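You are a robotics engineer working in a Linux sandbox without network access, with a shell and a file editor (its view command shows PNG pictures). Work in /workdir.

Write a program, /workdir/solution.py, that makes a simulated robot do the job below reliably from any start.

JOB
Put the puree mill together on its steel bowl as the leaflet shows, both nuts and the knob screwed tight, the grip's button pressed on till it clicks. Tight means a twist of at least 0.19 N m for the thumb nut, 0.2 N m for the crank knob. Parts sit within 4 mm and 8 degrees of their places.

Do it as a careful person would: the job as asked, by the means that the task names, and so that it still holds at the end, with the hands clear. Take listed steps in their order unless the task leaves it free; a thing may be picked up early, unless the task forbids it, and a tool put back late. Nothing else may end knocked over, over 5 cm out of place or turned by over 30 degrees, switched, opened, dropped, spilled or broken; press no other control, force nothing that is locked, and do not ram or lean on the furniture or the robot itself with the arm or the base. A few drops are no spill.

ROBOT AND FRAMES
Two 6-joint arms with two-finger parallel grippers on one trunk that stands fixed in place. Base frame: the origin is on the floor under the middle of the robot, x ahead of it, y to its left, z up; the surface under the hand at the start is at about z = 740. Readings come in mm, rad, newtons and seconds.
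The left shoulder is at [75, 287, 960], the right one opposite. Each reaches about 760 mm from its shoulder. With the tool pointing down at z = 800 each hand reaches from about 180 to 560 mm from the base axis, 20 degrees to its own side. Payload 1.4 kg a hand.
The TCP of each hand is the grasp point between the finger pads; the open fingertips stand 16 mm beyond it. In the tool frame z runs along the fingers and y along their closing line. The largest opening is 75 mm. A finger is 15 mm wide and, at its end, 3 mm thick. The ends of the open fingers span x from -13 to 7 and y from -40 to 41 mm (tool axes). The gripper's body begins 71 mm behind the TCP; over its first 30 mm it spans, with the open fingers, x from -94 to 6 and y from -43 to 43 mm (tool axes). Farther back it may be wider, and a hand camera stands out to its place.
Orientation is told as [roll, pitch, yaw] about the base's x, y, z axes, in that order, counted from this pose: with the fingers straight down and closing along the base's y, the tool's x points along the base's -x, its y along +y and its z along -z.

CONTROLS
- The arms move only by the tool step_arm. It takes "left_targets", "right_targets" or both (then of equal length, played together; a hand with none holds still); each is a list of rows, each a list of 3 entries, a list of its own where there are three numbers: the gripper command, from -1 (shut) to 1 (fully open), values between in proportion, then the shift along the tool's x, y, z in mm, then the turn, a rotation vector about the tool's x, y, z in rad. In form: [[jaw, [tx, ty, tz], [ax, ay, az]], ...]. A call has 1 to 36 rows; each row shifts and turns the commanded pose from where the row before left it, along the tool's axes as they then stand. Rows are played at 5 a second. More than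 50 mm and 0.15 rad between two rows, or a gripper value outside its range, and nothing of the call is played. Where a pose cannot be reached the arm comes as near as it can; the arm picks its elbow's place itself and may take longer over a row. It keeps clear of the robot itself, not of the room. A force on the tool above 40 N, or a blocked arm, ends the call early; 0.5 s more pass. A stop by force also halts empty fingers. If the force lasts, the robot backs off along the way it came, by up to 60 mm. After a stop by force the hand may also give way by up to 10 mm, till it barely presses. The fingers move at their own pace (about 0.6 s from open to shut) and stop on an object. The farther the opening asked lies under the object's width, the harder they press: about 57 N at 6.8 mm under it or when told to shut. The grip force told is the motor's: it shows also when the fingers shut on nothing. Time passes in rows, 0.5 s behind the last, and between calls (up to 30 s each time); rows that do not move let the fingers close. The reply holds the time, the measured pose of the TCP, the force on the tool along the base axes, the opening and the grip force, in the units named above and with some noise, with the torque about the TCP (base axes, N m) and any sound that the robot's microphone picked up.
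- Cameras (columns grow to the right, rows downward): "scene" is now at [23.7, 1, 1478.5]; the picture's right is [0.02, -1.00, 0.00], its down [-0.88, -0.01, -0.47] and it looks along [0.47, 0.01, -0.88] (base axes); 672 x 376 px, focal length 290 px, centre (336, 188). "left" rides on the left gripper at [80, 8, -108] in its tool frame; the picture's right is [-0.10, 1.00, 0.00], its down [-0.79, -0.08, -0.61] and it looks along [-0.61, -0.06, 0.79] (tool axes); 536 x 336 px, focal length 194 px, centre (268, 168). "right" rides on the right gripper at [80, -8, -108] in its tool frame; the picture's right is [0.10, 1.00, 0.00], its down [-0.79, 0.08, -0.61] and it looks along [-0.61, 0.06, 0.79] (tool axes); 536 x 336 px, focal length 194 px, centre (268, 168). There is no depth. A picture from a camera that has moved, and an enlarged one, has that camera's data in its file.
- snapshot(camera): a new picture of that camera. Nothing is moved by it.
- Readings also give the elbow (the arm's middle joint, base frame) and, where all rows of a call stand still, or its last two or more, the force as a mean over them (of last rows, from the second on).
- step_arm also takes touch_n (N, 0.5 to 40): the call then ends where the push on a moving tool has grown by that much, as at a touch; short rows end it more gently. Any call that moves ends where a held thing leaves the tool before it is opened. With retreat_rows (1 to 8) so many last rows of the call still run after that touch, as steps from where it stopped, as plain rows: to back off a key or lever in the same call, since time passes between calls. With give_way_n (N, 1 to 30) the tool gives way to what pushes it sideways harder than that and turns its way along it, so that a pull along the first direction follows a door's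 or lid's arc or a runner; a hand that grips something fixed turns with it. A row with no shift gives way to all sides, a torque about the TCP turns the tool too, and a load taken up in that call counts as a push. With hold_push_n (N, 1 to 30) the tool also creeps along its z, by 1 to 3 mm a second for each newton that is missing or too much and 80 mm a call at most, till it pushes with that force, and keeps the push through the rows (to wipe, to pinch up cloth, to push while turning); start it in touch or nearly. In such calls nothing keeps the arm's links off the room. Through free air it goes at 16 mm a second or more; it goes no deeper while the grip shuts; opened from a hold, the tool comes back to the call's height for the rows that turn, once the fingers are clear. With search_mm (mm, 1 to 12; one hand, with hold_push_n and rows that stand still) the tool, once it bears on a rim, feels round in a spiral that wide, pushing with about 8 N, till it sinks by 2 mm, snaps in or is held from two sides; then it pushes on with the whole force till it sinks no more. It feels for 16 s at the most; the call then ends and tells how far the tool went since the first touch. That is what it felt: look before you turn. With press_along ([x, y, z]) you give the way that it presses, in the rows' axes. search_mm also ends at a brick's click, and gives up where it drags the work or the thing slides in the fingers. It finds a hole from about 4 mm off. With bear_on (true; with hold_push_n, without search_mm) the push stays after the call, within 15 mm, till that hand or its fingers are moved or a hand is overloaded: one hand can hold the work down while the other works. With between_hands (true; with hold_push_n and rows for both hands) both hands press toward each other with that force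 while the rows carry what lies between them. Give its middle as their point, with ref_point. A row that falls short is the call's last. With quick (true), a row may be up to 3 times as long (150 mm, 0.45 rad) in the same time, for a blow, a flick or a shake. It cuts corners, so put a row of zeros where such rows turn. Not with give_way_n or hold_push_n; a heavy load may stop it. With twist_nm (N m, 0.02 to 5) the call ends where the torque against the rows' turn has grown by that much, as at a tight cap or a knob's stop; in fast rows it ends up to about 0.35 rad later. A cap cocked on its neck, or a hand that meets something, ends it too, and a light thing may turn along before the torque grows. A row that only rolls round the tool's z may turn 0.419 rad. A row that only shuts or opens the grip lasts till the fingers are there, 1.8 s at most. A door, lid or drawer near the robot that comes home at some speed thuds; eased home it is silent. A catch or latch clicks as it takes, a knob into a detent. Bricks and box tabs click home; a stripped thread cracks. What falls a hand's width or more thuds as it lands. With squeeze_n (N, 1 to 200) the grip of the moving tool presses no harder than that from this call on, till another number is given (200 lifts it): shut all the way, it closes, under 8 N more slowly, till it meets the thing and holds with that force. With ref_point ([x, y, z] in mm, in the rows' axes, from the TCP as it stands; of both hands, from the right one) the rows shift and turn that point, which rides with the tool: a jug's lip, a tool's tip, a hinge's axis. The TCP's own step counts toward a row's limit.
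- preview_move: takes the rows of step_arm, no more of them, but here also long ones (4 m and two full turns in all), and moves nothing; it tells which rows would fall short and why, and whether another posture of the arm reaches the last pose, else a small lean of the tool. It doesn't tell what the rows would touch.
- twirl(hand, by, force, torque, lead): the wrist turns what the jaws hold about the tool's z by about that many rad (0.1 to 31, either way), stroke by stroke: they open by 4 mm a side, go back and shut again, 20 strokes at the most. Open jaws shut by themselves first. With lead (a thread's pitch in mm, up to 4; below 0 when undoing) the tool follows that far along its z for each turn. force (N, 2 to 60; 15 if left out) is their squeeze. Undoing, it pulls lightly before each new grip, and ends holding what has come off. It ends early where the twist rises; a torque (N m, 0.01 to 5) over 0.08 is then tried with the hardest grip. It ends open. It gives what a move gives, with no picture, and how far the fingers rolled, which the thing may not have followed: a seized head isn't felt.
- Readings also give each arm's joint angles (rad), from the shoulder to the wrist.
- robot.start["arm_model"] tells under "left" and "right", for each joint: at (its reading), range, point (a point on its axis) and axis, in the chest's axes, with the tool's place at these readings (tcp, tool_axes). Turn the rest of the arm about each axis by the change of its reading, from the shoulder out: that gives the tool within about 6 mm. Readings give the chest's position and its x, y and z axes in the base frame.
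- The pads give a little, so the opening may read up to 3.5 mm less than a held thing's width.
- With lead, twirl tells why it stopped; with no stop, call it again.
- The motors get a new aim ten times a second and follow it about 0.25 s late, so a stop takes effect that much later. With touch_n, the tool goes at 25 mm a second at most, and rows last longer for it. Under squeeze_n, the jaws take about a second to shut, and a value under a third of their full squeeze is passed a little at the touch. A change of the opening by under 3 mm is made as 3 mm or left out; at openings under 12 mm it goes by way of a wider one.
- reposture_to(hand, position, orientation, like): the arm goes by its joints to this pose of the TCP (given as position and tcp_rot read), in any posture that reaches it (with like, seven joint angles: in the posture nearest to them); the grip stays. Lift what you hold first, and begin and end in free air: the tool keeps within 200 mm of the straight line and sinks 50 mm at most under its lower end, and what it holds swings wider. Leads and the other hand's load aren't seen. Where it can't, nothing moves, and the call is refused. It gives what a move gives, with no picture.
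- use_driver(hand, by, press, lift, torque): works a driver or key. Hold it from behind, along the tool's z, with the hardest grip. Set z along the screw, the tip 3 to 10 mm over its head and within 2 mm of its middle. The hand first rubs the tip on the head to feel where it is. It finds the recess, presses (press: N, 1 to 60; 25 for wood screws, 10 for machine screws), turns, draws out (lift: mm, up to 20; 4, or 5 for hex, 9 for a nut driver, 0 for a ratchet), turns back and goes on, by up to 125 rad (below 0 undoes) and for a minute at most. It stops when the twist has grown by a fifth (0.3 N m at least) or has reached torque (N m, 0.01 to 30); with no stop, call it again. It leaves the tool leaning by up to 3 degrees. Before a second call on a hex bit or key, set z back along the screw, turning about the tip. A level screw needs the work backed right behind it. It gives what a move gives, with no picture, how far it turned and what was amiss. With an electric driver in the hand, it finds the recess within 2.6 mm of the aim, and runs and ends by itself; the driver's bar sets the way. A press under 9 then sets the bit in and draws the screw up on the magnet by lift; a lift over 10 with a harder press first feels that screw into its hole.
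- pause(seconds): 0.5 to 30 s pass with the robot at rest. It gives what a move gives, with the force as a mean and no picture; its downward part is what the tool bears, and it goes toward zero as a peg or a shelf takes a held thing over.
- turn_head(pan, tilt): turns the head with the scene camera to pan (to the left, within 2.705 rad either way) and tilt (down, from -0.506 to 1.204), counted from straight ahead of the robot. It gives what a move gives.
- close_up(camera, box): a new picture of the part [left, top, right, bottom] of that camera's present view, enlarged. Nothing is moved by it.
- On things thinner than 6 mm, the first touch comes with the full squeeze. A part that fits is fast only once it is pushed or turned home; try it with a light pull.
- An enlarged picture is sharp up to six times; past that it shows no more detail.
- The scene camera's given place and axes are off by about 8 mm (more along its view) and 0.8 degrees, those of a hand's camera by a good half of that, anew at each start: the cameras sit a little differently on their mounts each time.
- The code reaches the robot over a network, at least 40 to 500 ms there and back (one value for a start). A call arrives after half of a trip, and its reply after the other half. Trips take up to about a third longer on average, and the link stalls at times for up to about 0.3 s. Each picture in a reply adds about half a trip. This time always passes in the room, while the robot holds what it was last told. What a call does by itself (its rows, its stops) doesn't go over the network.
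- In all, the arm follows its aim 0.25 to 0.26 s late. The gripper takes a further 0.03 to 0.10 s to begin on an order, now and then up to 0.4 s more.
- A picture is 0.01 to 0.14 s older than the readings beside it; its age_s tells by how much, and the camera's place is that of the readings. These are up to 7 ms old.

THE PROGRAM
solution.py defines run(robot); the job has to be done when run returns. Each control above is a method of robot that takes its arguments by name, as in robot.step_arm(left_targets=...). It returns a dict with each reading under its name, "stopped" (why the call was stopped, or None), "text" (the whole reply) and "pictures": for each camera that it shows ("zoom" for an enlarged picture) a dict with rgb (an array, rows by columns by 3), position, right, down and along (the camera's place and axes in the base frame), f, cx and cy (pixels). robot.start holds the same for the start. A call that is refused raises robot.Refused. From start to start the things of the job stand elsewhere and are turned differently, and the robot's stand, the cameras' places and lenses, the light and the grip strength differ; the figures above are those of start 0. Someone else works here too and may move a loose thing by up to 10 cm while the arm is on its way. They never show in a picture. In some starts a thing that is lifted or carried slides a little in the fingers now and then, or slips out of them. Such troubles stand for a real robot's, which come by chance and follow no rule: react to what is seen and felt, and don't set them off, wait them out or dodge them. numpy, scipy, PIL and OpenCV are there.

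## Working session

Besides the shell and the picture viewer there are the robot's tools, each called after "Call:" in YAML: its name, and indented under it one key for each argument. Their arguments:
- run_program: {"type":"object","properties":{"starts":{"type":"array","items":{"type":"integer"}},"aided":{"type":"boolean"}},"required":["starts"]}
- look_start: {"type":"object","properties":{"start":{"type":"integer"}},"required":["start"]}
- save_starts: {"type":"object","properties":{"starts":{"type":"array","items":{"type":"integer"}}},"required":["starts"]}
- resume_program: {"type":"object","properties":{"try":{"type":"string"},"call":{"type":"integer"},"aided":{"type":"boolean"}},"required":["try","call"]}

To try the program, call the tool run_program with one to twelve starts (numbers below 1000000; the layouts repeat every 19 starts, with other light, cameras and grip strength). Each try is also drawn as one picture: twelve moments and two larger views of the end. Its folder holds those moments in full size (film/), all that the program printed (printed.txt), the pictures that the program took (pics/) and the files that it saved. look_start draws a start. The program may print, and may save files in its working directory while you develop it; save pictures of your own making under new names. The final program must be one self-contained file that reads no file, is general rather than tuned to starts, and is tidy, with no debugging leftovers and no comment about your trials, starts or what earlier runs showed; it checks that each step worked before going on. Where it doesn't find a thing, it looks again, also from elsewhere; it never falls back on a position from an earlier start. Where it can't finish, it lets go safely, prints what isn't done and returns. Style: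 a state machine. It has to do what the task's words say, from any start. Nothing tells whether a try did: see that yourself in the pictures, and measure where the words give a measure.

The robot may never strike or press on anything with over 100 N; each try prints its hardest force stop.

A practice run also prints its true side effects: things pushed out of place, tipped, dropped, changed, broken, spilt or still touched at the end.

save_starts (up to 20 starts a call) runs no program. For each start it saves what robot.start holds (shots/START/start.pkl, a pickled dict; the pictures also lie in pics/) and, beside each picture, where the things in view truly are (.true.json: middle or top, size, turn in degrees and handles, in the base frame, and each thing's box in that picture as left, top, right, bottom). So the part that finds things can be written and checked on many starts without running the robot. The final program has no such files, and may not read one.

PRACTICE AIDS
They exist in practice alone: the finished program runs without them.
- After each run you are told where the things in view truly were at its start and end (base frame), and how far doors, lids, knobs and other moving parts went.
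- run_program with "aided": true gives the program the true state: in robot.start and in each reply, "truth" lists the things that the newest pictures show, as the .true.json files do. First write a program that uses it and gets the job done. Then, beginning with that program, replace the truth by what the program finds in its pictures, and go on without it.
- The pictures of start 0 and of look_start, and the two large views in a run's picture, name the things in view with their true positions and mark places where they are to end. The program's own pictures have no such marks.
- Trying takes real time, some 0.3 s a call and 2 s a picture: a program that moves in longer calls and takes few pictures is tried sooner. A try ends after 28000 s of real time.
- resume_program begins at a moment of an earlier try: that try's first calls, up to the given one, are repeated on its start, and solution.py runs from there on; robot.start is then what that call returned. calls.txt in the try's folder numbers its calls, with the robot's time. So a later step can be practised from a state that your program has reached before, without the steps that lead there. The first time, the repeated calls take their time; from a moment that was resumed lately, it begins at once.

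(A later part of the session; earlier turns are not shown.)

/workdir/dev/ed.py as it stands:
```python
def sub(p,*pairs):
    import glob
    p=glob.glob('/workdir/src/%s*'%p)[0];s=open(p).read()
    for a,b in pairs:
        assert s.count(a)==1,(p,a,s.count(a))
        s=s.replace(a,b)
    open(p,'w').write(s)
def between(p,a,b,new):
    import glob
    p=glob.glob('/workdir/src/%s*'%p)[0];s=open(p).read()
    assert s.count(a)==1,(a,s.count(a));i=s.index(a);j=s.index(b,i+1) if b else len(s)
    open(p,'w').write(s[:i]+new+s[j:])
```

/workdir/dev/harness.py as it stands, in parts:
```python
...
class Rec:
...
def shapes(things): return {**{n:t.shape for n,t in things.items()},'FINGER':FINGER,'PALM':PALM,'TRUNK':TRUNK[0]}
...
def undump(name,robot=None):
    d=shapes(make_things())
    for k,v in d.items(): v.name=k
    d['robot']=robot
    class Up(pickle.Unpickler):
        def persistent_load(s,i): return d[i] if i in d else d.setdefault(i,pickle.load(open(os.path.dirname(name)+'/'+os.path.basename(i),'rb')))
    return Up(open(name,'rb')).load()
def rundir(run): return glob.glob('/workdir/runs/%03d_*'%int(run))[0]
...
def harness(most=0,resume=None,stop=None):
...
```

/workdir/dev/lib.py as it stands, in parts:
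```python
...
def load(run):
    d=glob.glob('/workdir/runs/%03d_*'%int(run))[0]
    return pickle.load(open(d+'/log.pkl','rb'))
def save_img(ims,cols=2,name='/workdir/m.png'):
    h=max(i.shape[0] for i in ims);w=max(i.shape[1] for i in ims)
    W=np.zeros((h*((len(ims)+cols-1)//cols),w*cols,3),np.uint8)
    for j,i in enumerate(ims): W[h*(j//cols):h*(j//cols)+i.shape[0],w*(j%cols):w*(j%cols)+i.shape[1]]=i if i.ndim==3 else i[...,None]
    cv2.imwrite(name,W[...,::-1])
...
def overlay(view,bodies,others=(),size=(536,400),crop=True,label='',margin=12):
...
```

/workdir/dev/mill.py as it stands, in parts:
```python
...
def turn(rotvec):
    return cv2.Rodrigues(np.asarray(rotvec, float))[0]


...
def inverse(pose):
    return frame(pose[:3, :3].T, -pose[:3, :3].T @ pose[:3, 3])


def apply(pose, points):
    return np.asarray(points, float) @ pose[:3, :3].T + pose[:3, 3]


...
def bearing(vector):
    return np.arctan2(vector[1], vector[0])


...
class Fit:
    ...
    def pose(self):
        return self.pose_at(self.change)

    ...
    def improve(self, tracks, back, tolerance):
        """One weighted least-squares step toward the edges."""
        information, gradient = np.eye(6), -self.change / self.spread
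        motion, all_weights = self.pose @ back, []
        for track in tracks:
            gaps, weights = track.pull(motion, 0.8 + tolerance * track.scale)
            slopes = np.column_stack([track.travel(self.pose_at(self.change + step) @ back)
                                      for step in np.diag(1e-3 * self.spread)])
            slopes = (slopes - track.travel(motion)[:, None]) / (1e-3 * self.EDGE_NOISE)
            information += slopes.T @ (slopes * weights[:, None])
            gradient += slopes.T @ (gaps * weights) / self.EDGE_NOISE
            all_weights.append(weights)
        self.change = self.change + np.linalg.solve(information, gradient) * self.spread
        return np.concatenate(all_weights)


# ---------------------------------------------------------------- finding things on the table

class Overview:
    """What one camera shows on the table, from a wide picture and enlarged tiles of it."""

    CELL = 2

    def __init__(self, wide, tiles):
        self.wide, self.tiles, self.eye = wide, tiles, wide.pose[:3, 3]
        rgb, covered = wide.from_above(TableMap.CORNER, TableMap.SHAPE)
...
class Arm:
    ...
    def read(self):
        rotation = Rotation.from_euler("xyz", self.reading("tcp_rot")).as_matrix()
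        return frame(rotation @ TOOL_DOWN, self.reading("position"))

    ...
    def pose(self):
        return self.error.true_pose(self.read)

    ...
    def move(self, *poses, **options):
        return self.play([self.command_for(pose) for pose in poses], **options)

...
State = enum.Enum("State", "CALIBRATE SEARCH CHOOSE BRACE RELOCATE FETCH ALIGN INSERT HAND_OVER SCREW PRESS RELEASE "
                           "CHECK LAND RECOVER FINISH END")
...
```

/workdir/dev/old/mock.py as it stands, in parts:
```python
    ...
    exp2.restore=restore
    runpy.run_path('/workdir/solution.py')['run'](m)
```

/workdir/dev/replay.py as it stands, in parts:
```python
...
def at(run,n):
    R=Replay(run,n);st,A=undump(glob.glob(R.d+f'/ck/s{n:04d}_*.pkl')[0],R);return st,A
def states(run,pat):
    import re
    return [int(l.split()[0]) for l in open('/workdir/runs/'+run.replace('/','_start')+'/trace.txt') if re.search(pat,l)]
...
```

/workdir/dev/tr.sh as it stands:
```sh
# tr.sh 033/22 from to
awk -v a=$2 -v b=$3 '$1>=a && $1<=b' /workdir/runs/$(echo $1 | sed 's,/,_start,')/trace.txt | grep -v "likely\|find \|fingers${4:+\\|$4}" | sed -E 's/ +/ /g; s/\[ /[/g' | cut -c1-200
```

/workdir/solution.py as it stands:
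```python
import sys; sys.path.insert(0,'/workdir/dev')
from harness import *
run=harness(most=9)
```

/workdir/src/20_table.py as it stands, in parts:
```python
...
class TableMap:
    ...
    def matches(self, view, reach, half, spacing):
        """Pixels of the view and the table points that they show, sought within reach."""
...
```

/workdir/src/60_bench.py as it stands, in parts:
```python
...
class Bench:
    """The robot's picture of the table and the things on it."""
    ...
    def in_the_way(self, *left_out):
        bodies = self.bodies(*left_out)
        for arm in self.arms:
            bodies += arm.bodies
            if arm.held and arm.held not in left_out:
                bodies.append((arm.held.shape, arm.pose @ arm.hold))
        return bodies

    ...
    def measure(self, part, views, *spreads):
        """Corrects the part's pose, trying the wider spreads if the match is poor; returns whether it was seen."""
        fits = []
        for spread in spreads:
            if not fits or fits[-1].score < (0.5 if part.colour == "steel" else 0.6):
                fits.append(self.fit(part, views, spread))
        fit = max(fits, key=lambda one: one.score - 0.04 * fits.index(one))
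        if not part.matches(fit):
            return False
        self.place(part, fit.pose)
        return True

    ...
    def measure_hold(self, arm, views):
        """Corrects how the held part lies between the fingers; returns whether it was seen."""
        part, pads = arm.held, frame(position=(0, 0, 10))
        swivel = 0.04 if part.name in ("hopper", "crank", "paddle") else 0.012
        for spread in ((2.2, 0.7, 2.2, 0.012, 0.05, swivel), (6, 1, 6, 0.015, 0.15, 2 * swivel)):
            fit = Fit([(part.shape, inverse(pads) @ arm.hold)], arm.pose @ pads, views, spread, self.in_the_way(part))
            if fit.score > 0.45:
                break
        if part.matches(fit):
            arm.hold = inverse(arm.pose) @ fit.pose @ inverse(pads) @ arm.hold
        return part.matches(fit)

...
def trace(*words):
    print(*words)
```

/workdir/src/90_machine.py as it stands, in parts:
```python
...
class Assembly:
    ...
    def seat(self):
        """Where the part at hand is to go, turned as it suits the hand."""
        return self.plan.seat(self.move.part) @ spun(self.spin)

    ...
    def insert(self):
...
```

```bash
cd /workdir; for r in runs/05[234]_*; do echo $r $(grep "FETCH.* spring" $r/trace.txt | head -1| sed -E 's/ +/ /g' | cut -d' ' -f5-14); awk '/== ALIGN/{s=$6} /== RELEASE/{s=""} { if (s=="spring" && ($3=="hold"||$3=="measure"&&$4=="paddle"||$3=="settle"||$3=="stuck")) print "   ", $0}' $r/trace.txt | sed -E 's/ +/ /g' | cut -c1-170; done
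```

```text
runs/052_start101 left spring 4.8 [389.4 -0.5 760.06 -0.02 -0. -0.42 0.
 292 643 hold spring True [(0.49, 373)] [-0.27 1.81 2.59 0.17 0.2 -0.01] [333.08 -24.75 923.08] -44.7 T[336.0, -24.0] z[921.0, 937.0] yaw-120.0 tilt2
 292 643 measure paddle True [(0.5, 328)] [ 0.83 -1.6 0.06 0.01 -0.02 -0.7 ] [337.98 -36.29 811.36] -165.1 T[339.0, -33.0] z[811.0, 908.0] yaw-165.0 tilt0
 294 649 settle [-0.04 0.15 1.11 -0. 0. -0. ]
 298 659 stuck 3.1
runs/052_start110 left spring 4.7 [539.99 -0.4 760.06 -0.02 0. -0.42 -0.
 306 613 hold spring True [(0.39, 339), (0.45, 347)] [-0.29 0.09 -0.56 5.44 0.69 0.11] [335.48 -73.24 919.69] -70.2 T[340.0, -70.0] z[920.0, 935.0] yaw163.0 tilt1
 306 613 measure paddle True [(0.51, 310)] [ 0.45 0.08 -0. -0. -0.01 -0.32] [334.44 -80.98 810.4 ] -175.9 T[339.0, -79.0] z[808.0, 908.0] yaw-176.0 tilt2
 308 620 settle [ 0.76 -0.51 2.64 -0. -0. -0. ]
 310 624 settle [-0.25 1.04 -1.46 0. 0. -0. ]
runs/052_start112 left spring 5.2 [282.06 0.2 760.06 0.33 -0. -0.42 0.
 277 676 hold spring True [(0.5, 388)] [-0.29 1.15 0.1 1.89 -0.6 0.02] [331.19 14.71 919.32] -135.5 T[332.0, 15.0] z[919.0, 935.0] yaw-70.0 tilt0
 277 676 measure paddle True [(0.27, 339), (0.32, 357)] [ -0.12 1.63 -0.06 0.15 -0.4 -11.64] [326.8 8.49 811.68] -27.7 T[327.0, 11.0] z[806.0, 912.0] yaw-17.0 tilt5
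 279 684 settle [ 0.74 0.07 0.29 0. -0. 0.01]
runs/052_start117 right spring 4.1 [376.81 0.35 759. -0.4 -0. 0. 0.
 321 781 hold spring True [(0.45, 347), (0.45, 347)] [ 0.35 -0.32 -0.04 -0.33 -2.99 -0.19] [351.51 -42.16 919.04] 15.5 T[345.0, -42.0] z[918.0, 933.0] yaw17.0 tilt2
 321 781 measure paddle True [(0.56, 464)] [ 0.15 0.16 0. 0.01 -0.04 0.97] [351.31 -38.18 809.11] -163.8 T[345.0, -40.0] z[806.0, 907.0] yaw-165.0 tilt2
 323 789 settle [ 1.13 -0.21 0.63 0. -0. -0. ]
 325 794 settle [-1.38 -0.14 -2.38 -0. 0. 0. ]
 327 799 settle [ 0.36 0.66 0.64 0. -0. 0. ]
runs/053_start118 right spring 3.7 [332.95 -0. 760.06 0.11 -0. -0.42 0.
 387 891 hold spring True [(0.5, 355)] [ 1.05 -3.53 0.43 -1.92 -0.88 -0.02] [340.64 -35.79 922.1 ] 92.1 T[342.0, -34.0] z[921.0, 937.0] yaw170.0 tilt2
 387 891 measure paddle True [(0.49, 392), (0.49, 392)] [-0.26 0.44 0.02 -0. 0. -0.05] [338.13 -28.16 809.16] -163.0 T[341.0, -29.0] z[806.0, 906.0] yaw-166.0 tilt2
 389 899 settle [ 1.55 -0.99 0.18 -0. -0. 0. ]
 391 903 settle [ 0.62 0.29 0.83 -0. -0. -0. ]
runs/053_start119 right spring 3.3 [363.81 0.12 760.06 -0.12 -0. -0.42 -0.
 256 535 hold spring True [(0.51, 385)] [-0.32 -0.21 0.46 -1.96 0.26 -0. ] [326.19 35.01 924.13] 47.4 T[327.0, 33.0] z[923.0, 939.0] yaw-14.0 tilt3
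 256 535 measure paddle True [(0.62, 290)] [ 0.19 -0.06 -0. -0. -0.02 0.34] [333.9 44.53 809.35] -12.5 T[333.0, 42.0] z[807.0, 908.0] yaw-12.0 tilt3
 258 541 settle [-0.13 -0.12 -0.62 0. -0. 0. ]
runs/053_start122 left spring 4.7 [303.45 -0.32 760.06 0.11 -0. -0.42 -0.
 387 834 hold spring True [(0.43, 365), (0.37, 385)] [-0. 5.27 2.4 0.9 -0.76 -0.32] [336.22 -69.18 922.64] -70.2 T[339.0, -72.0] z[920.0, 936.0] yaw40.0 tilt2
 387 834 measure paddle True [(0.56, 315)] [ 0.3 0.29 -0.01 -0. -0.04 -1.26] [336.37 -81.66 810.48] -176.3 T[339.0, -80.0] z[808.0, 908.0] yaw-175.0 tilt2
 389 841 settle [ 1.34 -0.58 0.11 -0. -0. -0. ]
 391 845 settle [ 0.24 -0.27 -0.54 -0. -0. 0. ]
runs/053_start123 right spring 3.6 [286.23 0.05 760.06 -0.05 -0. -0.42 -0.
 298 679 hold spring True [(0.46, 335)] [ 0.03 -0.36 0.11 -1.47 -0.74 -0.01] [340.32 -72.05 921.62] 67.7 T[342.0, -74.0] z[920.0, 936.0] yaw-49.0 tilt2
 298 679 measure paddle True [(0.51, 395)] [ 0.61 0.51 0.02 0. -0.07 1.41] [341.28 -66.04 809.93] -170.8 T[343.0, -69.0] z[806.0, 908.0] yaw-172.0 tilt3
 300 686 settle [ 0.17 -0.66 -0.34 -0. -0. -0. ]
runs/054_start133 right spring 3.3 [330.73 -0. 760.06 0. -0. -0.42 0.
 245 613 hold spring True [(0.48, 391)] [-0.13 1.54 0.49 0.18 0.7 0.03] [330.06 29.04 918.85] 15.3 T[328.0, 27.0] z[918.0, 934.0] yaw158.0 tilt2
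 245 613 measure paddle True [(0.62, 325)] [ 0.28 0.17 0.01 -0.01 -0.04 0.95] [332.21 33.16 809.33] -13.5 T[330.0, 31.0] z[807.0, 908.0] yaw-15.0 tilt3
 247 622 settle [ 0.11 -1.08 0.73 0. 0. 0. ]
 249 628 settle [-0.42 0.08 -0.93 0. 0. 0. ]
runs/054_start134 right spring 3.8 [321.21 0.31 759. -0.46 -0. 0. 0.
 280 718 hold spring True [(0.48, 349)] [-1.35 -1.06 -0.67 -0.71 -0.47 -0.01] [318.93 -59.2 920.33] 26.7 T[316.0, -58.0] z[919.0, 935.0] yaw-117.0 tilt2
 280 718 measure paddle True [(0.44, 494), (0.46, 493)] [-0.08 0.08 0. -0. 0.05 -0.98] [318.04 -53.88 809.35] -169.8 T[315.0, -56.0] z[806.0, 908.0] yaw-169.0 tilt3
 282 728 settle [-0.32 0.07 -0.92 0. 0. -0. ]
runs/054_start135 right spring 3.2 [346.15 -0.04 760.06 0.04 0. -0.42 0.
 292 654 hold spring True [(0.39, 333), (0.46, 343)] [ 0.62 2.82 -1.32 7.69 -2.73 0.22] [330.71 12.2 920.78] -46.1 T[328.0, 6.0] z[922.0, 938.0] yaw74.0 tilt2
 292 654 measure paddle True [(0.56, 336)] [ 0.63 0.43 0.03 -0. -0.01 0.18] [340.23 17.02 808.83] -16.0 T[338.0, 14.0] z[806.0, 907.0] yaw-15.0 tilt3
 294 660 settle [-0.59 0.52 1.49 0. 0. 0.01]
 296 665 settle [ 0.39 0.33 0.67 0. -0. 0. ]
 298 669 stuck 44.3
 303 684 stuck 2.9
runs/054_start140 right spring 3.3 [348.95 -0.13 760.06 0.13 -0. -0.42 0.
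 267 638 hold spring True [(0.34, 336), (0.33, 374)] [-1.42 -3.82 2.61 -5.81 0.82 0.34] [321.57 11.76 922.78] 14.2 T[323.0, 13.0] z[923.0, 939.0] yaw15.0 tilt2
 267 638 measure paddle True [(0.58, 301)] [-0.05 0.14 0.01 -0.01 -0.03 0.58] [329.51 23.85 806.37] -15.6 T[329.0, 21.0] z[806.0, 908.0] yaw-16.0 tilt3
 269 646 settle [ 1.69 0.83 0.98 -0. -0. 0. ]
 271 652 settle [-1.07 -1.23 -0.77 -0. 0. -0. ]
 273 656 stuck 46.5
 276 665 stuck 51.9
 282 684 stuck 6.3
 285 693 stuck 4.3
 292 701 hold spring True [(0.44, 391), (0.45, 391)] [ 0.83 0.65 -1. 3.96 -1.11 0.04] [327.47 18.02 919.83] 14.5 T[329.0, 19.0] z[917.0, 935.0] yaw15.0 tilt8
 292 701 measure paddle True [(0.52, 300)] [-0.09 1.25 0.06 0.01 0.05 -0.93] [327.97 23.97 809.72] -16.3 T[329.0, 22.0] z[806.0, 908.0] yaw-18.0 tilt3
 294 709 settle [ 1.08 1.09 -2.01 0. -0. -0. ]
 296 715 settle [ 0.71 -0.21 1.24 0. 0. -0. ]
```

```bash
cd /workdir/dev; cat > t4.py <<'E'
from harness import *
import re
num=lambda s:[float(x) for x in re.findall(r'-?\d+\.?\d*',s)]
ims=[]
for d in sorted(glob.glob('/workdir/runs/05[234]_*')):
    L=open(d+'/trace.txt').read().split('\n');off=[]
    for l in L:
        if 'measure' in l and 'True' in l and any(k in l for k in('collar','knob','measure spring','measure bar')):
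            p=num(l.split('] [')[-1].split(']')[0]);t=num(l.split(' T[')[1])
            if p[2]>800: off.append([p[0]-t[0],p[1]-t[1]])
    off=np.mean(off,0) if off else np.array([0,1.])
    for i,l in enumerate(L):
        if 'hold spring' in l:
            n=int(l.split()[0]);t=num(l.split(' T[')[1]);t=np.r_[t[:2]+off,(t[2]+t[3])/2]
            f=undump(f'{d}/ck/f{n:04d}_hold.pkl')[0];out=[]
            ax=turn(UP*bearing(f.guess[:3,0]))
            e=lambda P:(apply(P@f.shapes[0][1],(0,0,7.3))-t)@ax
            out.append(f'guess {e(f.guess)}')
            for sp in ((2.2,.7,2.2,.012,.05,.012),(2.2,.7,2.2,.012,.012,.012),(6,1,6,.015,.02,.024)):
                g=Fit(f.shapes,f.guess,f.views,sp,f.others);out.append(f'{g.score:.2f} {e(g.pose)} {g.change[4]/DEG:.0f}')
                if sp[4]==.012 and d[-3:] in('135','140','110'): ims+=[overlay(v,[(s,g.pose@p) for s,p in g.shapes],g.others,label=d[-12:],size=(380,300),margin=20) for v in g.views]
            print(d[-12:],*out,sep=' | ')
save_img(ims,4)
E
python3 t4.py | sed -E 's/ +/ /g'
```

```text
052_start101 | guess [-1.65 0.29 -1.21] | 0.49 [0.13 0.06 1.38] 0 | 0.50 [0.1 0.06 1.35] 0 | 0.50 [0.3 0.03 1.43] 0
052_start110 | guess [-2.26 -0.06 0.04] | 0.39 [-2.41 -0.12 -0.01] 0 | 0.40 [-2.59 -0.11 -0.11] 0 | 0.40 [-2.46 -0.11 -0.06] 0
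052_start112 | guess [-1.2 0.11 -0.48] | 0.50 [-0.43 0.71 -0.38] 2 | 0.49 [-0.73 0.72 -0.5 ] 1 | 0.49 [2.12 0.35 1.44] 1
052_start117 | guess [0.76 0.16 0.87] | 0.45 [0.82 0.32 0.74] -3 | 0.44 [0.87 0.33 0.74] -2 | 0.45 [ 0.59 -0.49 0.86] -0
053_start118 | guess [-2.09 0.74 -0.04] | 0.50 [1.33 0.66 0.4 ] 2 | 0.48 [1.01 0.67 0.27] 1 | 0.50 [1.23 0.59 0.35] 2
053_start119 | guess [-0.63 -0.5 -0.03] | 0.51 [-0.61 -0.79 0.43] 2 | 0.53 [ 0.2 -0.63 0.39] -1 | 0.54 [ 0.11 -0.65 0.35] -1
053_start122 | guess [-1.68 -0.37 -0.46] | 0.43 [-1.05 -0.32 -0.15] -2 | 0.43 [-0.62 -0.36 0.08] -1 | 0.37 [ 3.42 -0.73 1.92] 1
053_start123 | guess [-1.66 0.19 0.8 ] | 0.46 [-1.5 0.11 0.92] 2 | 0.45 [-1.88 0.04 0.74] 1 | 0.46 [-1.68 0.07 0.84] 1
054_start133 | guess [-0.62 0.1 -0.34] | 0.48 [-2.08 -0.32 0.15] 0 | 0.48 [-2.02 -0.31 0.18] 0 | 0.46 [-1.42 -0.26 0.36] -2
054_start134 | guess [-0.4 0.21 1.29] | 0.48 [1.29 0.45 0.62] -0 | 0.48 [1.29 0.45 0.62] -0 | 0.49 [1.31 0.45 0.65] -0
054_start135 | guess [-2.31 -0.44 -0.6 ] | 0.39 [-0.55 -0.33 0.49] 1 | 0.45 [-1.28 -0.23 0.24] 0 | 0.42 [-0.57 -0.24 0.55] 1
054_start140 | guess [-1.22 -0.41 -3.53] | 0.34 [ 0.91 -0.29 -1.66] 2 | 0.33 [-0.47 -0.31 -2.22] 1 | 0.44 [ 2.33 -0.27 -1.62] 0
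054_start140 | guess [ 3.55 -1.52 2.12] | 0.44 [ 0.37 -1.76 0.57] 1 | 0.44 [ 0.24 -1.76 0.52] 0 | 0.45 [-0.11 -1.76 0.41] 0
```

View /workdir/m.png

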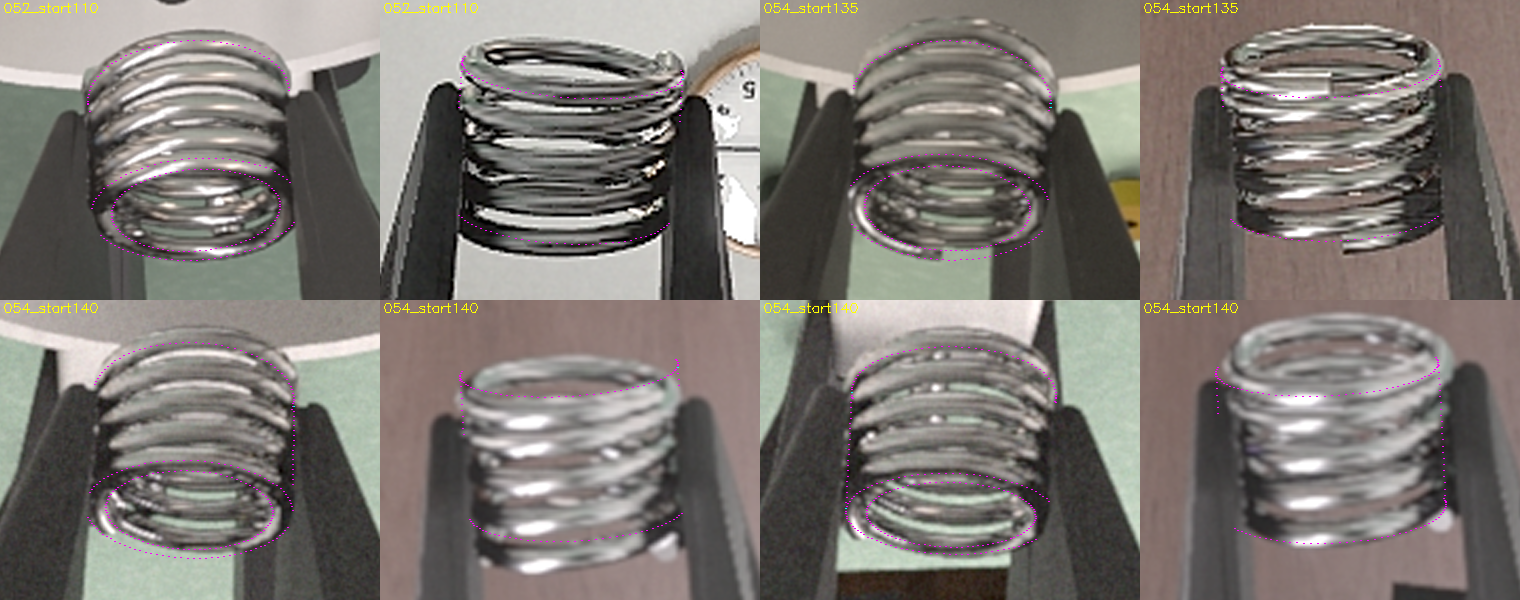

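```bash
cd /workdir/dev; python3 - <<'E'
from ed import *
sub('40',('''        return np.concatenate(all_weights)

''','''        return np.concatenate(all_weights)


def best_fit(fit_with, spreads, good):
    """Tries the spreads in turn till the score is good; a later one has to do clearly better to count."""
    fits = []
    for spread in spreads:
        if not fits or fits[-1].score < good:
            fits.append(fit_with(spread))
    return max(fits, key=lambda fit: fit.score - 0.04 * fits.index(fit))

'''))
between('60','''        fits = []
        for spread in spreads:''','''        if not part.matches(fit):
            return False''','''        fit = best_fit(lambda spread: self.fit(part, views, spread), spreads, 0.5 if part.colour == "steel" else 0.6)
''')
between('60','''        swivel = 0.04 if part.name''','''        if part.matches(fit):
            arm.hold''','''        shapes, others = [(part.shape, inverse(pads) @ arm.hold)], self.in_the_way(part)
        tip = 0.012 if part.name == "spring" else 0.05
        swivel = 0.04 if part.name in ("hopper", "crank", "paddle") else 0.012
        fit = best_fit(lambda spread: Fit(shapes, arm.pose @ pads, views, spread, others),
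                       [(2.2, 0.7, 2.2, 0.012, tip, swivel), (6, 1, 6, 0.015, 3 * tip, 2 * swivel)], 0.45)
''')
s=open('harness.py').read()
s+='''
def flaky(*groups):
    """false negative in the first CHECK of some parts"""
    done=set()
    def stop(A,st):
        g=groups[int(A.robot.start['left_position'][0]*10)%len(groups)]
        if st is State.CHECK and A.move.part.name in g and A.move.part.name not in done:
            done.add(A.move.part.name);m=Bench.measure;left=[2]
            def f(b,part,*a):
                if part is not A.move.part: return m(b,part,*a)
                left[0]-=1
                if not left[0]: Bench.measure=m
                return False
            Bench.measure=f
    return stop
'''
open('harness.py','w').write(s)
open('/workdir/solution.py','w').write('''import sys; sys.path.insert(0,'/workdir/dev')
from harness import *
run=harness(most=9,stop=flaky(('spring',),('left nut',),('knob',),('grip',),('disc',)))
''')
E
cat > t4.py <<'E'
from replay import *
for run,n in (('054/135',827),('054/140',303),('054/135',286)):
    try: st,A=at(run,n)
    except IndexError: print(states(run,'ALIGN.*spring'));n=states(run,'ALIGN.*spring')[0];st,A=at(run,n)
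    try: print(run,st,getattr(A,st.name.lower())(),A.seat[:3,3])
    except AssertionError as e: print('diverged',e)
E
python3 t4.py; GAP=1 timeout 500 python3 mock.py 29 & GAP=1 timeout 500 python3 mock.py 30; wait
```

```text
diverged (829, 'snapshot', 'step_arm')
29 cpu63 t1199 [330. -20.] L:bar>335,375 L:lnut>395,315(c15 l46 r-1.4,0.5) R:crank>500,15 R:grip>305,30 L:grip>365,270 R:button>305,30 L:button>440,315 R:spring>395,-300 {'disc.r.insert/settle': 6, 'padd.r.insert/settle': 3, 'padd.r.insert/wd': 4, 'spri.r.insert/wd': 3, 'spri.r.release/let_go': 6, 'coll.r.insert/wd': 3, 'knob.r.insert/settle': 5, 'knob.r.insert/wd': 4, 'knob.r.screw/screw_down': -3, 'knob.r.screw/let_go': -2, 'grip.r.brace/take_brace': 3}
30 cpu65 t1098 [330.  20.] R:rnut>395,-300 L:knob>380,375 L:collar>380,210 L:lnut>410,420 R:grip>440,-300 R:crank>410,-405 {'padd.r.insert/wd': 6, 'knob.l.insert/wd': -3, 'knob.l.screw/screw_down': -3, 'knob.l.screw/let_go': -1}
Traceback (most recent call last):
  File "/workdir/dev/t4.py", line 5, in <module>
    try: print(run,st,getattr(A,st.name.lower())(),A.seat[:3,3])
                      ~~~~~~~~~~~~~~~~~~~~~~~~~~^^
  File "/workdir/dev/mill.py", line 2449, in release
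    let_go(arm, part.clear_rise)
    ~~~~~~^^^^^^^^^^^^^^^^^^^^^^
  File "/workdir/dev/mill.py", line 1975, in let_go
    part.pose, arm.held = pose @ arm.hold, None
    ^^^^^^^^^
AttributeError: 'NoneType' object has no attribute 'pose' and no __dict__ for setting new attributes
```

```bash
cd /workdir/dev; python3 - <<'E'
s=open('harness.py').read()
s=s.replace("""    return Up(open(name,'rb')).load()""","""    o=Up(open(name,'rb')).load();b=os.path.basename(name)
    return (State[b[6:-4]],o[1]) if b[0]=='s' else o""")
open('harness.py','w').write(s)
E
cat > t4.py <<'E'
from replay import *
for run,n in (('054/135',827),('054/140',303),('054/135',286)):
    try: st,A=at(run,n)
    except IndexError: n=states(run,'ALIGN.*spring')[0];st,A=at(run,n)
    try: print(run,st,getattr(A,st.name.lower())(),A.seat[:3,3])
    except AssertionError as e: print('diverged',e)
    except Setback as e: print('setback',e)
E
python3 t4.py; grep -n "def lean\|^def \|^class " /workdir/dev/mill.py | wc -l; wc -l /workdir/dev/mill.py
```

```text
054/135 State.ALIGN State.INSERT [315.67 -37.22 925.36]
diverged (306, 'snapshot', 'close_up')
054/135 State.ALIGN State.INSERT [339.58  15.45 846.59]
95
2553 /workdir/dev/mill.py
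```

Call:
run_program:
  starts: [140,143,144,145]
  aided: true

```text
start 140: the program ran to its end; ended at 1831 s after 895 calls; force stops 0; side effects: none; picture: runs/055_start140/film.png
truly, at the start (base frame, mm): mill bowl middle [483.0, -13.0, 777.0], turned 169.0 degrees; mill hopper middle [451.0, 195.0, 782.0], turned 97.0 degrees; sieve disc middle [458.0, -195.0, 757.0], turned -110.0 degrees; mill paddle middle [222.0, -382.0, 788.0], turned 73.0 degrees; mill spring middle [274.0, -93.0, 747.0], turned 5.0 degrees; thrust collar middle [374.0, -398.0, 743.0], turned -38.0 degrees; cross bar middle [260.0, 219.0, 757.0], turned -116.0 degrees; mill crank middle [217.0, -196.0, 767.0], turned 105.0 degrees; wooden grip middle [459.0, -316.0, 757.0], turned -112.0 degrees; thumb nut middle [208.0, 89.0, 747.0], turned 60.0 degrees; thumb nut middle [331.0, -112.0, 747.0], turned 125.0 degrees; crank knob middle [277.0, -275.0, 747.0], turned 39.0 degrees; grip button middle [356.0, 20.0, 747.0], turned 153.0 degrees; bar rest middle [260.0, 219.0, 747.0], turned -116.0 degrees; leaflet middle [705.0, 27.0, 873.0], turned -91.0 degrees
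truly, at the end (base frame, mm): mill bowl middle [323.0, 25.0, 777.0], turned -166.0 degrees; mill hopper middle [322.0, 26.0, 842.0], turned 70.0 degrees; sieve disc middle [323.0, 26.0, 820.0], turned -60.0 degrees; mill paddle middle [323.0, 26.0, 854.0], turned -10.0 degrees; mill spring middle [323.0, 26.0, 851.0], turned -11.0 degrees; thrust collar middle [323.0, 25.0, 862.0], turned 49.0 degrees; cross bar middle [323.0, 26.0, 869.0], turned -110.0 degrees; mill crank middle [315.0, 3.0, 905.0], turned -110.0 degrees; wooden grip middle [306.0, -21.0, 907.0], turned -24.0 degrees; thumb nut middle [352.0, 106.0, 879.0], turned -159.0 degrees; thumb nut middle [293.0, -55.0, 879.0], turned -165.0 degrees; crank knob middle [323.0, 26.0, 897.0], turned 63.0 degrees; grip button middle [306.0, -21.0, 931.0], turned 166.0 degrees; bar rest middle [260.0, 219.0, 747.0], turned -116.0 degrees
[54 t121] Setback: something blocks the right hand.
[302 t720] Setback: the spring is not on the mill.
[349 t808] Setback: the right arm finds no free way.
[478 t1078] The left nut is tightened with 0.41 N m.
[582 t1281] The right nut is tightened with 0.37 N m.
[805 t1642] The knob is tightened with 0.36 N m.
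[876 t1796] The button clicked.
[895 t1831] The mill is assembled.
end call 895 t1831 mounted 13 cpu 221

start 143: the program ran to its end; ended at 2099 s after 988 calls; force stops 0; side effects: none; picture: runs/055_start143/film.png
truly, at the start (base frame, mm): mill bowl middle [366.0, -78.0, 777.0], turned 15.0 degrees; mill hopper middle [458.0, 196.0, 782.0], turned -105.0 degrees; sieve disc middle [600.0, -425.0, 757.0], turned -70.0 degrees; mill paddle middle [350.0, -556.0, 788.0], turned 170.0 degrees; mill spring middle [226.0, -282.0, 747.0], turned -11.0 degrees; thrust collar middle [559.0, -143.0, 743.0], turned -48.0 degrees; cross bar middle [293.0, 125.0, 757.0], turned -84.0 degrees; mill crank middle [445.0, -289.0, 767.0], turned 34.0 degrees; wooden grip middle [390.0, -399.0, 757.0], turned 83.0 degrees; thumb nut middle [235.0, -154.0, 747.0], turned -121.0 degrees; thumb nut middle [288.0, -197.0, 747.0], turned 168.0 degrees; crank knob middle [336.0, -340.0, 747.0], turned 156.0 degrees; grip button middle [219.0, -340.0, 747.0], turned -30.0 degrees; bar rest middle [293.0, 125.0, 747.0], turned -84.0 degrees
truly, at the end (base frame, mm): mill bowl middle [324.0, -18.0, 777.0], turned 22.0 degrees; mill hopper middle [323.0, -19.0, 842.0], turned 109.0 degrees; sieve disc middle [323.0, -20.0, 820.0], turned 58.0 degrees; mill paddle middle [323.0, -20.0, 854.0], turned -167.0 degrees; mill spring middle [322.0, -19.0, 851.0], turned 131.0 degrees; thrust collar middle [322.0, -19.0, 862.0], turned -56.0 degrees; cross bar middle [323.0, -20.0, 869.0], turned -71.0 degrees; mill crank middle [315.0, 3.0, 905.0], turned 108.0 degrees; wooden grip middle [307.0, 28.0, 907.0], turned 120.0 degrees; thumb nut middle [296.0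, 63.0, 879.0], turned 132.0 degrees; thumb nut middle [351.0, -100.0, 879.0], turned 11.0 degrees; crank knob middle [323.0, -20.0, 897.0], turned 37.0 degrees; grip button middle [307.0, 28.0, 931.0], turned 31.0 degrees
[52 t124] Setback: the left nut is not seen where it was.
[91 t234] Setback: the left arm stopped: stopped in row 6 (left hand): the held thing left the tool; the commanded pose is now the measured one.
[369 t900] Setback: the spring is not on the mill.
[546 t1278] The left nut is tightened with 0.37 N m.
[572 t1334] Setback: the right arm stopped: stopped in row 1 (right hand): the held thing left the tool; the commanded pose is now the measured one.
[661 t1510] The right nut is tightened with 0.35 N m.
[904 t1926] The knob is tightened with 0.36 N m.
[969 t2063] The button clicked.
[988 t2099] The mill is assembled.
end call 988 t2099 mounted 13 cpu 218

start 144: the program ran to its end; ended at 2784 s after 1173 calls; force stops 0; side effects: mill hopper is still touched; mill nut1 is still touched; picture: runs/055_start144/film.png
truly, at the start (base frame, mm): mill bowl middle [495.0, 4.0, 777.0], turned 169.0 degrees; mill hopper middle [470.0, 288.0, 782.0], turned 111.0 degrees; sieve disc middle [512.0, -176.0, 757.0], turned 77.0 degrees; mill paddle middle [545.0, -333.0, 788.0], turned -108.0 degrees; mill spring middle [312.0, -243.0, 747.0], turned -119.0 degrees; thrust collar middle [209.0, 110.0, 743.0], turned 157.0 degrees; cross bar middle [310.0, 270.0, 757.0], turned -97.0 degrees; mill crank middle [249.0, -102.0, 767.0], turned 176.0 degrees; wooden grip middle [227.0, 8.0, 757.0], turned -43.0 degrees; thumb nut middle [261.0, 111.0, 747.0], turned 96.0 degrees; thumb nut middle [339.0, -85.0, 747.0], turned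 -111.0 degrees; crank knob middle [337.0, -1.0, 747.0], turned -151.0 degrees; grip button middle [358.0, -159.0, 747.0], turned -147.0 degrees; bar rest middle [310.0, 270.0, 747.0], turned -97.0 degrees; leaflet middle [718.0, -11.0, 873.0], turned -86.0 degrees
truly, at the end (base frame, mm): mill bowl middle [332.0, 11.0, 777.0], turned 153.0 degrees; mill hopper middle [334.0, 11.0, 845.0], turned 74.0 degrees; sieve disc middle [334.0, 11.0, 823.0], turned 132.0 degrees; mill paddle middle [335.0, 12.0, 857.0], turned -17.0 degrees; cross bar middle [336.0, 12.0, 872.0], turned 74.0 degrees; thumb nut middle [359.0, 95.0, 879.0], turned 83.0 degrees; thumb nut middle [357.0, 98.0, 900.0], turned -3.0 degrees; crank knob middle [370.0, 224.0, 747.0], turned -90.0 degrees; bar rest middle [310.0, 270.0, 747.0], turned -97.0 degrees; leaflet middle [718.0, -11.0, 873.0], turned -86.0 degrees
[217 t546] Setback: the disc is not on the mill.
[447 t1045] The left nut is tightened with 0.33 N m.
[453 t1048] Setback: the left nut is not home.
[470 t1079] Setback: the left nut is not seen where it was.
[484 t1104] Setback: the left nut is nowhere to be seen.
[626 t1464] Setback: the left nut does not go on.
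[746 t1750] Setback: the left nut does not go on.
[856 t2017] Setback: the left nut does not go on.
[967 t2284] Setback: the left nut does not go on.
[1070 t2534] Setback: the left nut does not go on.
[1173 t2784] Setback: the left nut does not go on.
end call 1173 t2784 mounted 7 cpu 259

start 145: the program ran to its end; ended at 742 s after 284 calls; force stops 0; side effects: none; picture: runs/055_start145/film.png
truly, at the start (base frame, mm): mill bowl middle [457.0, 54.0, 777.0], turned -82.0 degrees; mill hopper middle [454.0, 325.0, 782.0], turned -100.0 degrees; sieve disc middle [350.0, -148.0, 757.0], turned -82.0 degrees; mill paddle middle [611.0, -285.0, 788.0], turned 168.0 degrees; mill spring middle [342.0, -18.0, 747.0], turned 28.0 degrees; thrust collar middle [204.0, 249.0, 743.0], turned 11.0 degrees; cross bar middle [298.0, 190.0, 757.0], turned -70.0 degrees; mill crank middle [308.0, -278.0, 767.0], turned 134.0 degrees; wooden grip middle [541.0, -130.0, 757.0], turned -83.0 degrees; thumb nut middle [526.0, 176.0, 747.0], turned 97.0 degrees; thumb nut middle [211.0, 159.0, 747.0], turned -54.0 degrees; crank knob middle [273.0, 52.0, 747.0], turned -75.0 degrees; grip button middle [205.0, -136.0, 747.0], turned 96.0 degrees; bar rest middle [298.0, 190.0, 747.0], turned -70.0 degrees; leaflet middle [722.0, 17.0, 873.0], turned -96.0 degrees
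truly, at the end (base frame, mm): mill bowl middle [337.0, 18.0, 777.0], turned -83.0 degrees; mill hopper middle [454.0, 325.0, 782.0], turned -100.0 degrees; sieve disc middle [350.0, -148.0, 757.0], turned -82.0 degrees; mill paddle middle [510.0, -314.0, 788.0], turned -151.0 degrees; mill spring middle [405.0, -298.0, 747.0], turned 1.0 degrees; thrust collar middle [331.0, 332.0, 743.0], turned 137.0 degrees; cross bar middle [302.0, 450.0, 743.0], turned 60.0 degrees; mill crank middle [308.0, -278.0, 767.0], turned 134.0 degrees; wooden grip middle [541.0, -130.0, 757.0], turned -83.0 degrees; thumb nut middle [526.0, 176.0, 747.0], turned 97.0 degrees; thumb nut middle [417.0, -238.0, 747.0], turned -60.0 degrees; crank knob middle [349.0, 272.0, 747.0], turned 25.0 degrees; grip button middle [205.0, -136.0, 747.0], turned 96.0 degrees; bar rest middle [298.0, 191.0, 747.0], turned -70.0 degrees
[37 t80] Setback: the fingers missed the spring.
[142 t356] Setback: the right arm stopped: stopped in row 4 (right hand): the held thing left the tool; the commanded pose is now the measured one.
[160 t401] Setback: the fingers missed the right nut.
[178 t446] Setback: the fingers missed the right nut.
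[187 t471] Setback: the right arm finds no free way.
[204 t519] Setback: the fingers missed the right nut.
[213 t544] Setback: the right arm finds no free way.
[221 t571] Setback: the right arm finds no free way.
[229 t596] Setback: the right arm finds no free way.
[284 t742] Setback: the fingers missed the button.
end call 284 t742 mounted 1 cpu 217
```

```bash
cd /workdir; sh dev/tr.sh 055/145 24 60 look | cut -c1-190; echo ...; sh dev/tr.sh 055/145 128 290 look | cut -c1-190
```

```text
24 32 == SEARCH
24 32 == CHOOSE
24 32 == RELOCATE right spring 3.0 [391.7 0.8 759. 1.14 0. 0. -0. ] [334.9 0. 759. 0.26 0. 0. 0. ]
31 65 measure spring True [(0.5, 292)] [-0.93 0.27 -0. -0. 0. -0. ] [332.44 -19.1 740. ] 6.0 T[342.0, -18.0] z[740.0, 755.0] yaw28.0 tilt0
34 76 settle [0.76 1.18 0.63 0. 0. -0. ]
35 78 grips right False 18 0.0 42.2
37 80 == RECOVER
47 97 == SEARCH
47 97 == CHOOSE
47 97 == RELOCATE right spring 1.7 [390.14 0.79 759. -0.22 -0. 0. 0. ] [334.9 0. 759. -0. 0. 0. 0. ]
54 126 measure spring True [(0.43, 292), (0.43, 292)] [-0.09 0.26 -0. -0. -0. 0. ] [333.26 -21.27 740. ] 3.0 T[342.0, -20.0] z[740.0, 755.0] yaw34.0 tilt0
56 133 settle [-1.14 -0.22 -1.07 -0. -0. 0. ]
57 134 grips right True 18 17.2 55.1
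59 143 grips right True 18 17.2 55.1
...
132 326 == CHOOSE
132 326 == RELOCATE right right nut 5.5 [478.1 1.27 758.9 -1.43 0. 0.21 -0. ] [356.96 0.17 758.9 0.35 0. 0.21 -0. ]
138 346 measure right nut True [(0.74, 224)] [0.03 0.01 0. 0. 0. 0. ] [200.42 156.75 740. ] -9.0 T[211.0, 159.0] z[740.0, 754.0] yaw-54.0 tilt0
140 352 settle [0.17 -0.76 -0.99 -0.01 -0.01 -0. ]
141 354 grips right True 26 23.8 55.0
142 356 ## Setback: the right arm stopped: stopped in row 4 (right hand): the held thing left the tool; the commanded pose is now the measured one.
142 356 == RECOVER
150 364 == SEARCH
150 364 == CHOOSE
150 364 == RELOCATE right right nut 6.9 [477.6 1.27 758.9 -1.43 -0. 0.21 0. ] [357.06 0.17 758.9 -0.17 0. 0.21 0. ]
155 391 measure right nut True [(0.75, 226)] [0.03 0.07 0. 0. 0. -0. ] [200.27 156.34 740. ] -9.0 T[211.0, 158.0] z[740.0, 754.0] yaw-54.0 tilt0
157 397 settle [1.27 -1.12 -0.21 -0. 0. -0. ]
158 399 grips right False 26 0.0 37.7
160 401 == RECOVER
168 409 == SEARCH
168 409 == CHOOSE
168 409 == RELOCATE right right nut 7.9 [476.74 1.27 758.9 -1.69 0. 0.21 -0. ] [357.08 0.17 758.9 0.09 0. 0.21 -0. ]
173 435 measure right nut True [(0.76, 225)] [-0.01 0.04 0. 0. 0. 0. ] [200.09 156.01 740. ] -9.0 T[210.0, 158.0] z[740.0, 754.0] yaw-54.0 tilt0
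175 441 settle [0.18 -0.25 -0.44 -0. 0. 0. ]
176 443 grips right False 26 0.0 41.8
178 446 == RECOVER
186 454 == SEARCH
186 454 == CHOOSE
186 454 == RELOCATE right right nut 9.0 [476.14 1.26 759.06 -1.68 -0. 0.42 0. ] [356.73 0.18 759.06 1.13 0. 0.42 -0. ]
187 471 ## Setback: the right arm finds no free way.
187 471 == RECOVER
194 471 == SEARCH
194 471 == CHOOSE
194 471 == RELOCATE right right nut 9.9 [476.91 1.27 758.9 -1.42 -0. 0.21 0. ] [357.06 0.17 758.9 -0.17 0. 0.21 0. ]
199 508 measure right nut True [(0.73, 225)] [0.07 0.05 0. 0. -0. -0. ] [200.8 155.44 740. ] -9.0 T[211.0, 157.0] z[740.0, 754.0] yaw-50.0 tilt0
201 514 settle [-0.64 0.28 -0.83 0. -0. 0. ]
202 516 grips right False 26 0.0 42.2
204 519 == RECOVER
212 527 == SEARCH
212 527 == CHOOSE
212 527 == RELOCATE right right nut 9.2 [488.96 1.27 759.06 -1.95 -0. 0.42 -0. ] [357.62 0.18 759.06 0.87 0. 0.42 -0. ]
213 544 ## Setback: the right arm finds no free way.
213 544 == RECOVER
220 544 == SEARCH
220 544 == CHOOSE
220 544 == RELOCATE right right nut 10.7 [488.96 1.27 759.06 -1.95 -0. 0.42 -0. ] [357.62 0.18 759.06 0.87 0. 0.42 -0. ]
221 571 ## Setback: the right arm finds no free way.
221 571 == RECOVER
228 571 == SEARCH
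228 571 == CHOOSE
228 571 == RELOCATE right right nut 12.2 [488.95 1.27 759.06 -1.95 -0. 0.42 0. ] [357.62 0.18 759.06 0.87 0. 0.42 -0. ]
229 596 ## Setback: the right arm finds no free way.
229 596 == RECOVER
236 596 == SEARCH
236 596 == CHOOSE
236 596 == RELOCATE right right nut 13.2 [490.22 1.27 758.9 -1.69 0. 0.21 0. ] [357.08 0.17 758.9 0.09 0. 0.21 -0. ]
241 636 measure right nut True [(0.77, 225)] [-0.01 -0.01 0. -0. 0. 0. ] [203.39 169.06 740. ] -9.0 T[214.0, 171.0] z[740.0, 754.0] yaw-90.0 tilt0
243 642 settle [-0.58 -0.98 -1.67 -0. 0. -0. ]
244 644 grips right True 26 24.2 55.3
247 655 grips right True 26 23.8 55.0
252 662 == CHOOSE
252 662 == FETCH left bowl 1.0 [457.13 -0.55 800. -0.5 0. 0. 0. ] [368.88 -0.97 800. -0.08 0. 0. 0. ]
259 685 measure bowl True [(0.64, 602)] [-0.15 0.06 -0. -0. -0. -0. ] [510.92 85.84 740. ] -0.0 T[521.0, 86.0] z[740.0, 814.0] yaw-83.0 tilt0
261 691 settle [0.6 0.14 0.23 -0. 0. 0. ]
262 693 grips left True 5.5 5.1 54.9
264 701 grips left True 5.5 5.1 55.0
269 708 == CHECK left bowl
273 708 measure bowl True [(0.6, 1046)] [-2.83 -3.28 0. 0. -0. 0. ] [327.17 16.72 740. ] 0.0 T[337.0, 18.0] z[740.0, 814.0] yaw-83.0 tilt0
273 708 check bowl [-2.83 -3.28 0. ] 0.0 0.0
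273 708 ## The bowl is in place.
273 708 == CHOOSE
273 708 == RELOCATE right button 3.8 [213.33 0.87 759.9 -0.5 -0. 0.21 -0. ] [307.98 0.1 759.9 0.68 0. 0.21 -0. ]
279 731 measure button True [(0.7, 258)] [0.02 0.07 0. -0. 0. 0. ] [195.9 -137.75 740. ] 6.0 T[205.0, -136.0] z[740.0, 754.0] yaw96.0 tilt0
281 738 settle [0.27 0.43 0.42 0. -0. 0. ]
282 739 grips right False 17 0.0 42.3
284 742 == FINISH right button
```

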